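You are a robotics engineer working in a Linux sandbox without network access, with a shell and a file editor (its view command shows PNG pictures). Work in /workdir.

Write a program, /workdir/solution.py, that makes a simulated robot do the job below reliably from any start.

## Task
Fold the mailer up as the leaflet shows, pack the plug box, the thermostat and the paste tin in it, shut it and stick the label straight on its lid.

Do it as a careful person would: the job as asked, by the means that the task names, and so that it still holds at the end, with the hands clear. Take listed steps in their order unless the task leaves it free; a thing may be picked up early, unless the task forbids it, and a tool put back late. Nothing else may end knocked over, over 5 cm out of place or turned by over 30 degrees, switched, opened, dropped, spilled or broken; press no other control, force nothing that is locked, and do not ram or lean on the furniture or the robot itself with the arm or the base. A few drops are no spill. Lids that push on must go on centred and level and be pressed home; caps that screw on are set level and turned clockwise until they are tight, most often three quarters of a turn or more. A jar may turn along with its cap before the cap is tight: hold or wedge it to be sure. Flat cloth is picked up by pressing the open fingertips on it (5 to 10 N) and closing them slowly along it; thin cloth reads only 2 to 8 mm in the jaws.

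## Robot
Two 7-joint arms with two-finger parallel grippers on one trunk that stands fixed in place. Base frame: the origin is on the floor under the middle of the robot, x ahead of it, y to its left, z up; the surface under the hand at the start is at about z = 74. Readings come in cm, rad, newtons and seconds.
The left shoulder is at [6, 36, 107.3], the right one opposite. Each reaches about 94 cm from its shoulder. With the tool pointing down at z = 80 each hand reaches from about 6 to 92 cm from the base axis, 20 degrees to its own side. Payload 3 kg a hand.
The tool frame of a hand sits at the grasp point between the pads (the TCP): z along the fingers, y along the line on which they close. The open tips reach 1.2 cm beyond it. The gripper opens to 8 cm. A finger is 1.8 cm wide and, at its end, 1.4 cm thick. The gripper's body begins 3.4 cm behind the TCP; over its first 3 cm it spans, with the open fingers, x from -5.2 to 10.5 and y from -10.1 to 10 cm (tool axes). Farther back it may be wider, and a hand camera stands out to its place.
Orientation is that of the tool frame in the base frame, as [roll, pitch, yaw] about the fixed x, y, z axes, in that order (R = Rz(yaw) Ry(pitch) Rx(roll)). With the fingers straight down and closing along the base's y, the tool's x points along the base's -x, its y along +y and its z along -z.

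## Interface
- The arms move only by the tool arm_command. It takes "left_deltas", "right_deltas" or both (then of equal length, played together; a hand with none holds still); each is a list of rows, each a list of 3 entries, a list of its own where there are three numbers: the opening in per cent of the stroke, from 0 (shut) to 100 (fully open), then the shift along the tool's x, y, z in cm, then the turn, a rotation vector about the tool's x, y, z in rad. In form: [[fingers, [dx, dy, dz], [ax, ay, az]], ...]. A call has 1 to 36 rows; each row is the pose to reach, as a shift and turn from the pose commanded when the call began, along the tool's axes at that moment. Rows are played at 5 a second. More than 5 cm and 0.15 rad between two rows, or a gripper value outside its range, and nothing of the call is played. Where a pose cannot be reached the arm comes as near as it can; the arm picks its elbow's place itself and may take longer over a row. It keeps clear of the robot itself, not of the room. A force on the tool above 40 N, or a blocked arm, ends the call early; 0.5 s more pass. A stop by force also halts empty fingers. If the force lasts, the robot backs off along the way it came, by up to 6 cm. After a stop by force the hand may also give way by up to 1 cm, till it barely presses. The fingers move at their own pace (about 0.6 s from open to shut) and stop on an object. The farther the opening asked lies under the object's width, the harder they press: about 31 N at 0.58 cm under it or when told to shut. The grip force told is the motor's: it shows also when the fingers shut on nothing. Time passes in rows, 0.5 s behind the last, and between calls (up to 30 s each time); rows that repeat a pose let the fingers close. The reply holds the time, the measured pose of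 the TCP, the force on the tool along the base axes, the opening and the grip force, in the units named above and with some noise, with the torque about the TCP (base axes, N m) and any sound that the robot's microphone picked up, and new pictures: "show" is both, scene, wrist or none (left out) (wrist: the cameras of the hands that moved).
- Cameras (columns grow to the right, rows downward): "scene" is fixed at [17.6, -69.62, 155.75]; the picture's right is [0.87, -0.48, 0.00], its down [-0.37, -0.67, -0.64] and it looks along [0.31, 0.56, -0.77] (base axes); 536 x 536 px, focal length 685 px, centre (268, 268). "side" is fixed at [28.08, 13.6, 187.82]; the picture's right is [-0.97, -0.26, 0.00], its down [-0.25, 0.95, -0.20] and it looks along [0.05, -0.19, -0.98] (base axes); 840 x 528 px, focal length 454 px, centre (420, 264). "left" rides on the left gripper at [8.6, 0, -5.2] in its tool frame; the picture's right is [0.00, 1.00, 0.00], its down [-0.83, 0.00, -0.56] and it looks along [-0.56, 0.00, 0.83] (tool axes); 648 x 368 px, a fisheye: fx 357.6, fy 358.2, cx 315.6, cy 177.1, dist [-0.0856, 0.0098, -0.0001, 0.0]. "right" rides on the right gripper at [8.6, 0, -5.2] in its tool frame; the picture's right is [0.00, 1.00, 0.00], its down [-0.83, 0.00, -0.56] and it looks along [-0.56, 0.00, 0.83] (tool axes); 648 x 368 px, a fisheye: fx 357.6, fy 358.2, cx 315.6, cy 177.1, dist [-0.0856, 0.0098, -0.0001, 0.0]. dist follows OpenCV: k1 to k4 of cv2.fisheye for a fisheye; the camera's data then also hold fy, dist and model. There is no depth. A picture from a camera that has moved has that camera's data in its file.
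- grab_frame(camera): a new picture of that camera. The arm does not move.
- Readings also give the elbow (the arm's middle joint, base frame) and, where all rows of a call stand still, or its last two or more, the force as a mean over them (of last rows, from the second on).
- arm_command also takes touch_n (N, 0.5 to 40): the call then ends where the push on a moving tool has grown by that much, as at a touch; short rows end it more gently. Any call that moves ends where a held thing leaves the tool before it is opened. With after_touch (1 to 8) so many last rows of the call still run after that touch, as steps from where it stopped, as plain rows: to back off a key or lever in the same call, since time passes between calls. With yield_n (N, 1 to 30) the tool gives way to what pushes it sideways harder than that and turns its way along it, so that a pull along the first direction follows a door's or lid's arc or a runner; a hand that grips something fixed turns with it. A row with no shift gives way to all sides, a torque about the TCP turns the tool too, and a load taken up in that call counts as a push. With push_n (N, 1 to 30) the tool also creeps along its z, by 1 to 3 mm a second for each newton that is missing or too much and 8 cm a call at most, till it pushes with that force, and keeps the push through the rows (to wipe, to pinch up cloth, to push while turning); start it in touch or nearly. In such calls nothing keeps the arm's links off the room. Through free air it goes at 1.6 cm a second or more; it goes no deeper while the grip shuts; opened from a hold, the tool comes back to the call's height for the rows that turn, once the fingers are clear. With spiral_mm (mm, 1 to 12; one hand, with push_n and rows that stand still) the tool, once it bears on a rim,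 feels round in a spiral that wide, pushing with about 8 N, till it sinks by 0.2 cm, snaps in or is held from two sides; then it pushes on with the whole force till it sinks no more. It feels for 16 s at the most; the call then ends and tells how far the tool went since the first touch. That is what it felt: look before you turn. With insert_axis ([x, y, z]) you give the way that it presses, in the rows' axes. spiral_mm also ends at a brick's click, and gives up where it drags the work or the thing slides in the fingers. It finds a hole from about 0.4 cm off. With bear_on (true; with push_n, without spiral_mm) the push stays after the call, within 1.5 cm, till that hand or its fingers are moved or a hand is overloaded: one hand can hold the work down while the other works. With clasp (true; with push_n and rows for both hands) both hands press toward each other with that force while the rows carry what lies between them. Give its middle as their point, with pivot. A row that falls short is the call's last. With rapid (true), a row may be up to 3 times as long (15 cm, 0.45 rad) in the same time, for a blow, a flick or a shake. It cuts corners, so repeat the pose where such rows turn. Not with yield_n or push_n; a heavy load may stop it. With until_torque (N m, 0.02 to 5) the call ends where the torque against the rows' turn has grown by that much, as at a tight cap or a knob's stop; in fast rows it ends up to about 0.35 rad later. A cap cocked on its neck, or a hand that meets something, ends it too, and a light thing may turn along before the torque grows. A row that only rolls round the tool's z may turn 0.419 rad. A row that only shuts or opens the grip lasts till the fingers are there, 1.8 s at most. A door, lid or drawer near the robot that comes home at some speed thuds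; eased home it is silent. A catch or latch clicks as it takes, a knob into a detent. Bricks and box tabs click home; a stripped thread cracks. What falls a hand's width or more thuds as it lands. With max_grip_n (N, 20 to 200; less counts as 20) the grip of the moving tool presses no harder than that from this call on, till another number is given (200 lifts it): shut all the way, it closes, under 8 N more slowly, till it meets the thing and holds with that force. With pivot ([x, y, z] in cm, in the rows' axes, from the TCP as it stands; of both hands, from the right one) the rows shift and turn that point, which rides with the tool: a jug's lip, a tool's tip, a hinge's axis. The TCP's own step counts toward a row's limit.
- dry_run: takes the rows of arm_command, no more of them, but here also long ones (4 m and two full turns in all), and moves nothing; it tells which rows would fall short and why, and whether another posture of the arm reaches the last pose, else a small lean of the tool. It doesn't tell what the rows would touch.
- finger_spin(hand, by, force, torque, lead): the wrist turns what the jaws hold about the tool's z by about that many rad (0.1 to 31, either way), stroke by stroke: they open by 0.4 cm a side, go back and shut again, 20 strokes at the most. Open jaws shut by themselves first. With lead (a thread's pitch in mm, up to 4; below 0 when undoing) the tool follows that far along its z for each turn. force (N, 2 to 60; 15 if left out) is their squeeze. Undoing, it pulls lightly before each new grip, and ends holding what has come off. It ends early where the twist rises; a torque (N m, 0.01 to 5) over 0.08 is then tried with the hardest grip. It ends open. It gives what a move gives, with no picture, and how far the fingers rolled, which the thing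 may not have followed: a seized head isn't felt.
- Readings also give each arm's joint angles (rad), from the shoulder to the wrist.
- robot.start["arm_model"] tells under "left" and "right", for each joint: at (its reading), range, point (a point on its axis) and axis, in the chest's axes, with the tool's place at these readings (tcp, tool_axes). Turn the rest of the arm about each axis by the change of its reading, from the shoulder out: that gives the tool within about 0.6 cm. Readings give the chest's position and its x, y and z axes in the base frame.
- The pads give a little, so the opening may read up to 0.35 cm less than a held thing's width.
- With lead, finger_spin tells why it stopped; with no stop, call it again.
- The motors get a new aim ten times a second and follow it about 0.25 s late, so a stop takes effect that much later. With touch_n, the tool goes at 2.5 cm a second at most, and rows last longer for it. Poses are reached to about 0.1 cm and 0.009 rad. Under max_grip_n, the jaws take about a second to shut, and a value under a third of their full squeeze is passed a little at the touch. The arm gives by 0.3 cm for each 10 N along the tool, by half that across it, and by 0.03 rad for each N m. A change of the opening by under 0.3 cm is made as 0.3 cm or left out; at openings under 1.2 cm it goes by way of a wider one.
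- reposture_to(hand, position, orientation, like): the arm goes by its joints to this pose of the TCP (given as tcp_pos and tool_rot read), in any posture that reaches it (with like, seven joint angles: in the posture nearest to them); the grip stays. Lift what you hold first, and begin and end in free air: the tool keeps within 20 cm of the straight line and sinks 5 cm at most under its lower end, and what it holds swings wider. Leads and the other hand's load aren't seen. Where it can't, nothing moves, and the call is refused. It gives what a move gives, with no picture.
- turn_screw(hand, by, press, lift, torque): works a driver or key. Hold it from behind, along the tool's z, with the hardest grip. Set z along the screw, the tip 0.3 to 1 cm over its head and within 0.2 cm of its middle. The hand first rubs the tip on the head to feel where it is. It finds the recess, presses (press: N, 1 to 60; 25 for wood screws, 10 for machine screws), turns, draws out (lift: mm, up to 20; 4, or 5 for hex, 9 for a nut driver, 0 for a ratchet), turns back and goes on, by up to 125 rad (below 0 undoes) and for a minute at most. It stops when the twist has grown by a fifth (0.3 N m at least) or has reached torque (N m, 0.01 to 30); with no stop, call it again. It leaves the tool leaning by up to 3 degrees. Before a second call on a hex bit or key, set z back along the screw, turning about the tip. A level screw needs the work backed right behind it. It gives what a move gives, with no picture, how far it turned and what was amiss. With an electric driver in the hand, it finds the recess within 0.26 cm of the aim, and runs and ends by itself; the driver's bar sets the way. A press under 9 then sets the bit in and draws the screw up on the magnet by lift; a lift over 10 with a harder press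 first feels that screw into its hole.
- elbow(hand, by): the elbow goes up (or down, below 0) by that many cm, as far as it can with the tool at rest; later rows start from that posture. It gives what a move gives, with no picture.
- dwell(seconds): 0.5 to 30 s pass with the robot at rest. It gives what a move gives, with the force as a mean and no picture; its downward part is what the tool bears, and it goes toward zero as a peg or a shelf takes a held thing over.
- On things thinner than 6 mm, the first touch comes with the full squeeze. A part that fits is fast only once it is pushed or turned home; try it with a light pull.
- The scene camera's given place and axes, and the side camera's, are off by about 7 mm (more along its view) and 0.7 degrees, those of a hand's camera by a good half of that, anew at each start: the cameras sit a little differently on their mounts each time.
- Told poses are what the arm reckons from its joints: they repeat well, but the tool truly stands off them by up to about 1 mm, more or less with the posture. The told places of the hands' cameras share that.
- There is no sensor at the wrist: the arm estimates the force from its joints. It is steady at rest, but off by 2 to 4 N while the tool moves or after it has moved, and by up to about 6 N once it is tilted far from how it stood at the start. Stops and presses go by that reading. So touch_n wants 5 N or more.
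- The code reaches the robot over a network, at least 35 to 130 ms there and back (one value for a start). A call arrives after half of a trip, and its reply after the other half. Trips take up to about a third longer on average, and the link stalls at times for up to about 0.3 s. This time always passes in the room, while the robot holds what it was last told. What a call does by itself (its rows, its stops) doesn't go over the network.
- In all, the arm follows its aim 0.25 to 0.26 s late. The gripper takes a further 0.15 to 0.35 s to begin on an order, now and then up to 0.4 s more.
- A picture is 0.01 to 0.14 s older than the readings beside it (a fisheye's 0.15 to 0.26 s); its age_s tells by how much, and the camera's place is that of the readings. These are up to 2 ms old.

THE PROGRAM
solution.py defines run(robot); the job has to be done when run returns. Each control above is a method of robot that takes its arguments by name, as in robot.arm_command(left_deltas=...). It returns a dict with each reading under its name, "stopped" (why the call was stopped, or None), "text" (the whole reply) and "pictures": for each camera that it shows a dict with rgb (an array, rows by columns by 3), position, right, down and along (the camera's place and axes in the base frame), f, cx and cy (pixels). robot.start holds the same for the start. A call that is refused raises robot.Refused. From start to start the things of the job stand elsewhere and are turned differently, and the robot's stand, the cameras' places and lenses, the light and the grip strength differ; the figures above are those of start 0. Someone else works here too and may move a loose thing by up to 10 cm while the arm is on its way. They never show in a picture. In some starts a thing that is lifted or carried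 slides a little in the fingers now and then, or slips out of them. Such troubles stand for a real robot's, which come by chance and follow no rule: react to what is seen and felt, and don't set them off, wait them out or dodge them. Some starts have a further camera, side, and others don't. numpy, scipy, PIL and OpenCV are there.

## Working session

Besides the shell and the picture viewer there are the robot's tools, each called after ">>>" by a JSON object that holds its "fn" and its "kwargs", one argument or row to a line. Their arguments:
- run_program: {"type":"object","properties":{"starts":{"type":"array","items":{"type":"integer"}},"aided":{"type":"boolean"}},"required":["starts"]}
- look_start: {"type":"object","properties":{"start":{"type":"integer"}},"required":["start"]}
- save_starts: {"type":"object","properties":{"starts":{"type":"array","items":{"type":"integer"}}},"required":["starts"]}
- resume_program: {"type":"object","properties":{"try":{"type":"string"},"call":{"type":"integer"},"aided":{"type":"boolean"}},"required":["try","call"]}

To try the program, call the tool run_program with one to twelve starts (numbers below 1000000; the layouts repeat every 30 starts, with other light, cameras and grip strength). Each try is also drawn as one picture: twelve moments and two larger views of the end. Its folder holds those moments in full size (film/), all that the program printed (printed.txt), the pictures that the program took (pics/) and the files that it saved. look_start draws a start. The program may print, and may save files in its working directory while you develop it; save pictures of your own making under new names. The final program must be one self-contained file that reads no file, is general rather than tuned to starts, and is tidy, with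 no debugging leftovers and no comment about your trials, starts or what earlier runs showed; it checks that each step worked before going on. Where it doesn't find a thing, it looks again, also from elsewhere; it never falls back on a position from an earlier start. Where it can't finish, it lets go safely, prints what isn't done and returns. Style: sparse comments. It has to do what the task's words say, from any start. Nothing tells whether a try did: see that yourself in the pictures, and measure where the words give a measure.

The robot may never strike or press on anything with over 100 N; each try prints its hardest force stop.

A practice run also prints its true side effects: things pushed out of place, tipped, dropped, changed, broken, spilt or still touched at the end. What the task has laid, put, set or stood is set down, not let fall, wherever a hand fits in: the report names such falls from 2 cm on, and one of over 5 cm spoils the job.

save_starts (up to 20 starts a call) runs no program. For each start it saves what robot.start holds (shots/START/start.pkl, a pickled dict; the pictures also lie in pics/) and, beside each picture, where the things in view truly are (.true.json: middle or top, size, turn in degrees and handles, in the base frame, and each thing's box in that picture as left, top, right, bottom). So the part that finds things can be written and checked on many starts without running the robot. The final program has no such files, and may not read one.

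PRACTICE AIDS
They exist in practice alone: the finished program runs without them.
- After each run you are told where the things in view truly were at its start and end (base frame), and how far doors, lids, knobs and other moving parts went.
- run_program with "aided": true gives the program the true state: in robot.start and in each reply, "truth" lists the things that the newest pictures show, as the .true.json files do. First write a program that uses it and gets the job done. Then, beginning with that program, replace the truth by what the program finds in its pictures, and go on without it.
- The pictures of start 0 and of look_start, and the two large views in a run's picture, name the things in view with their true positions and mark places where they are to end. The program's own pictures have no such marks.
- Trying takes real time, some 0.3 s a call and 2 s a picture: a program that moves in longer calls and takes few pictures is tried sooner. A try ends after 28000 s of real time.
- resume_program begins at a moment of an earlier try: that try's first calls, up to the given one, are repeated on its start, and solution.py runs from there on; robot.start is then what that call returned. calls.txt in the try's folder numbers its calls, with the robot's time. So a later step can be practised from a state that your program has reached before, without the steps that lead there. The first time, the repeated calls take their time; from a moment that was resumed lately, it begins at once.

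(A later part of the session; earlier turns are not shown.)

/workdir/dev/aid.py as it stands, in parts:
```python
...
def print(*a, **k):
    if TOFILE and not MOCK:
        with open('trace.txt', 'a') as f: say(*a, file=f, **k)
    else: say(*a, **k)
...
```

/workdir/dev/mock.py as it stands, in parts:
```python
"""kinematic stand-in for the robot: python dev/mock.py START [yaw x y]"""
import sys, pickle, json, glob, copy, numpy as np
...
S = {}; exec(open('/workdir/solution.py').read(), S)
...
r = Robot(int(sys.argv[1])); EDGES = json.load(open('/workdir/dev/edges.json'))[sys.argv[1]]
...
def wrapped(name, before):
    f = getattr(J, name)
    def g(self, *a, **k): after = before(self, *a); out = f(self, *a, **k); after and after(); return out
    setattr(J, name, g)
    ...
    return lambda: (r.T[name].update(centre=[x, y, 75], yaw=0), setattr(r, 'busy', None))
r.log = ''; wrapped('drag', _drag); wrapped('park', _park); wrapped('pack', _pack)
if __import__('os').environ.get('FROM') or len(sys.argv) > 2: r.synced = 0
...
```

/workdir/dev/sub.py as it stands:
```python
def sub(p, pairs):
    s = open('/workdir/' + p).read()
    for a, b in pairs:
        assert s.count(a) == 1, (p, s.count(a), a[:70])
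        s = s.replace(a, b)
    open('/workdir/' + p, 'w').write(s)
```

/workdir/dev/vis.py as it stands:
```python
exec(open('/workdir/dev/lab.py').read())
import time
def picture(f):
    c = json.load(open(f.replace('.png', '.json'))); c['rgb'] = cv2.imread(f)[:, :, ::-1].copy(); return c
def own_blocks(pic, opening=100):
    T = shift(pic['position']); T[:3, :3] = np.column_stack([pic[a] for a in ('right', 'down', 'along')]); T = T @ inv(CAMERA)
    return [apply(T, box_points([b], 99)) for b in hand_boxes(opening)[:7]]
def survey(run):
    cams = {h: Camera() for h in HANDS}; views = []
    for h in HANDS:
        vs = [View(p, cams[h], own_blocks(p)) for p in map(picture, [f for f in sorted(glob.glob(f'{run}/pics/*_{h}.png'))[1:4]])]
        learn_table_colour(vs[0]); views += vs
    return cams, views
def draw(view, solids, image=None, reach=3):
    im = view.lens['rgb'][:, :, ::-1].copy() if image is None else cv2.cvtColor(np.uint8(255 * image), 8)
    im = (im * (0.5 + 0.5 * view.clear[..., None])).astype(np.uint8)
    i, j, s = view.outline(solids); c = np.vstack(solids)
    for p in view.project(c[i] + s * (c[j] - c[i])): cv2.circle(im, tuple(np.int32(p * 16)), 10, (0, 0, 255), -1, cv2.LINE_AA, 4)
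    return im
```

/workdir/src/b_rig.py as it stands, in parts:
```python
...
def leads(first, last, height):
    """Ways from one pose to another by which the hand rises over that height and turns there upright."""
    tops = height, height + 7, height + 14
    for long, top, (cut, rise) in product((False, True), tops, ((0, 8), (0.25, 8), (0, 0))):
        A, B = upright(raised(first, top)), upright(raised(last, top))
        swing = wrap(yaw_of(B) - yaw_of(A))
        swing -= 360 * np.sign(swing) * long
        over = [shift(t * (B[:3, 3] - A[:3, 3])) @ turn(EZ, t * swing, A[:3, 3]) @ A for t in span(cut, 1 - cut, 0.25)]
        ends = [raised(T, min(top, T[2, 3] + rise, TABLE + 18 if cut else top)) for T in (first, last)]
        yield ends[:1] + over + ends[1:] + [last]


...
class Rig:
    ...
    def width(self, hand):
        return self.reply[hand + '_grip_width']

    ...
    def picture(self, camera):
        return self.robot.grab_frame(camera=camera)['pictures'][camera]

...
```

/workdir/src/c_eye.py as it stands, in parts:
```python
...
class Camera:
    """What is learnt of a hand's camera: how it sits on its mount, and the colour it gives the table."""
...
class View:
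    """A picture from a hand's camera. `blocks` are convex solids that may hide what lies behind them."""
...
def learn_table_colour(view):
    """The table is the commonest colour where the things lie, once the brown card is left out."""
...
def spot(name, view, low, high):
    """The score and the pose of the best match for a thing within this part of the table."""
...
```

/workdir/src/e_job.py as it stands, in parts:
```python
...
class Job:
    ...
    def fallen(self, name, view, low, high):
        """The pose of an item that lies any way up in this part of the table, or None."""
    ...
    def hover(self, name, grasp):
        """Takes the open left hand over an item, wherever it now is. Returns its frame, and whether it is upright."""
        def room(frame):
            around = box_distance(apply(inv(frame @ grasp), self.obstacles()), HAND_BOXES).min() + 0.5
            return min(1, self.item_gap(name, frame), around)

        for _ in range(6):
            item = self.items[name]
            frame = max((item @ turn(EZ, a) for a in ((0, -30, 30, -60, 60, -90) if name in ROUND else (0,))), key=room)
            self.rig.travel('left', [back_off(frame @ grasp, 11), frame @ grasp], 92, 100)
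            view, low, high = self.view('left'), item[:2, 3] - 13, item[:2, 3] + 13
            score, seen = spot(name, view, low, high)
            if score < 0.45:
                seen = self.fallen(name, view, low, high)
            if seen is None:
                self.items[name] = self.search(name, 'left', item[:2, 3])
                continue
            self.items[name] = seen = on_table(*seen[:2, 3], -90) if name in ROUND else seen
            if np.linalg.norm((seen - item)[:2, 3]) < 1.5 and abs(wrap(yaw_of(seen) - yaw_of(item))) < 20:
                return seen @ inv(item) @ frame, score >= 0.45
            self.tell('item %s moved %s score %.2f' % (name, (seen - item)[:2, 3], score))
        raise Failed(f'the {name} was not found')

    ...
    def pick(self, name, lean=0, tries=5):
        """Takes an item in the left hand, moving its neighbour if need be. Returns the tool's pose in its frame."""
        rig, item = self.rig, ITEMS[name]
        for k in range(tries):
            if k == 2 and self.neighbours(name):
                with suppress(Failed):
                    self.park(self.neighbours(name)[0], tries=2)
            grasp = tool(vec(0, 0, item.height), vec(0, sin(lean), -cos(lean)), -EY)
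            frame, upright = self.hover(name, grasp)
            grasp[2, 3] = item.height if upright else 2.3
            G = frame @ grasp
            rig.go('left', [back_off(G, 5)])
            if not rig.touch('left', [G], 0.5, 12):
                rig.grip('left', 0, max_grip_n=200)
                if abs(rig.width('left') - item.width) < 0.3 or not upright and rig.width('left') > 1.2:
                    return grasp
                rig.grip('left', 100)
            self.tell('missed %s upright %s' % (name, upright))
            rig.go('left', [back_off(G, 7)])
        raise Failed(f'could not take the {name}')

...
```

View /workdir/pics/a.png

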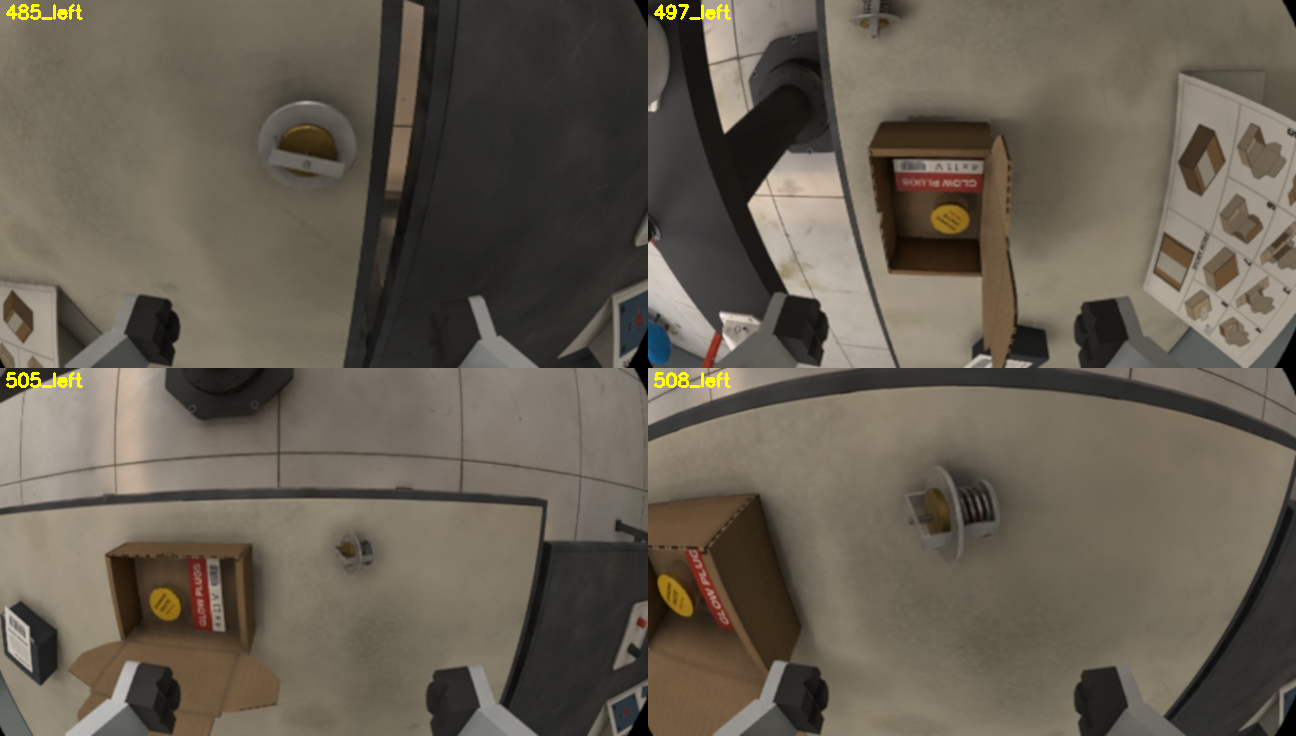

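```bash
cd /workdir && python - <<'E'
import sys, re; __name__ = 'x'; exec(open('/workdir/dev/col.py').read())
run='/workdir/runs/122_start83'; cam=Camera(); fs=sorted(glob.glob(run + '/pics/*_left.png'))
p=picture(fs[1]); learn_table_colour(View(p,cam,own_blocks(p)))
for n in (485,505,508):
    p=picture(run+'/pics/%d_left.png'%n); v=View(p,cam,own_blocks(p)); s,T=spot('thermostat',v,(42,22),(80,60)); print(n,round(s,2),T[:2,3])
E
python - <<'E'
exec(open('/workdir/dev/sub.py').read())
sub('dev/mock.py', [("r.log = ''; wrapped('drag', _drag)", """OFF = [float(x) for x in __import__('os').environ.get('OFF', '0,0,0').split(',')]
def _walls(self): return lambda: setattr(self, 'box', S['shift'](OFF[0], OFF[1], 0) @ self.box @ S['turn'](S['EZ'], OFF[2]))
wrapped('fold_up', _walls)
r.log = ''; wrapped('drag', _drag)""")])
E
OFF=1,3,-6 W=330 ./all q1 17 12 14 2 26 5 | sed -E 's/ \[[^]]*\]//g; s/\| tuck_in.touch: l:lid -1.3//'; OFF=-1,-2,6 W=330 ./all q1 17 24 19 11 4 15 | sed -E 's/ \[[^]]*\]//g; s/\| tuck_in.touch: l:lid -1.3//'
```

```text
485 0.86 [65.   59.32]
505 0.34 [47.9  33.32]
508 0.41 [47.93 33.5 ]
17 =51,30 t974 471 c grips right | fold_front_ear/take_route: handarm 1.8 | hold_box/take_route: handarm 1.1  | reach_label/take_route: r:UNREACH 0.0 | reach_label/travel/take_route: dev 19.8
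12 =53,21 t900 434 c grips left 
14 =51,25 t887 426 c grips right 
2 =51,26 t953 470 c grips left 
26 =51,23 t895 437 c grips left 
5 =56,24 t881 422 c grips right 
17 =49,25 t968 472 c grips right | fold_front_ear/take_route: handarm 1.8  | reach_label/take_route: r:UNREACH 0.0 | reach_label/travel/take_route: dev 18.7
24 =44,5 t895 443 c grips right 
19 =44,5 t916 462 c grips left | fold_front_ear/take_route: handarm 1.9  | rest/take_route: l:UNREACH 0.0
11 =51,6 t916 431 c grips right | rest/travel/take_route: dev 18.8 
4 =44,5 t918 458 c grips right 
15 =49,5 t882 428 c grips right | rest/travel/take_route: dev 23.2 
```

```bash
cd /workdir && python - <<'E'
exec(open('dev/sub.py').read())
sub('src/e_job.py', [("""            if score < 0.45:
                seen = self.fallen(name, view, low, high)
""", """            upright = score > 0.5
            if not upright:
                seen = self.fallen(name, view, low, high)
"""), ("@ frame, score >= 0.45", "@ frame, upright"),
("""                if abs(rig.width('left') - item.width) < 0.3 or not upright and rig.width('left') > 1.2:
""", """                if abs(rig.width('left') - item.width) < 0.3 or rig.width('left') > 1.2 and (k > 1 or not upright):
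""")])
E
sed -i 's/\bdef upright(T):/def plumb(T):/; s/upright(raised(/plumb(raised(/g' src/b_rig.py; grep -n "upright(" src/*.py dev/{aid,mock,q1}.py; W=120 ./all q1 0 1; ./mk q1
```

```text
0 =45,12 t954 [hover l 1.0] [rest l 0.7F] [roll_side r 1.1] [roll_side l 1.0] [look l 0.7F] [hold_box l 0.7] [look 
1 =50,10 t878 [rest l 0.7F] 420 c grips left [1.56 0.79] | tuck_in/touch: l:lid -1.3
```

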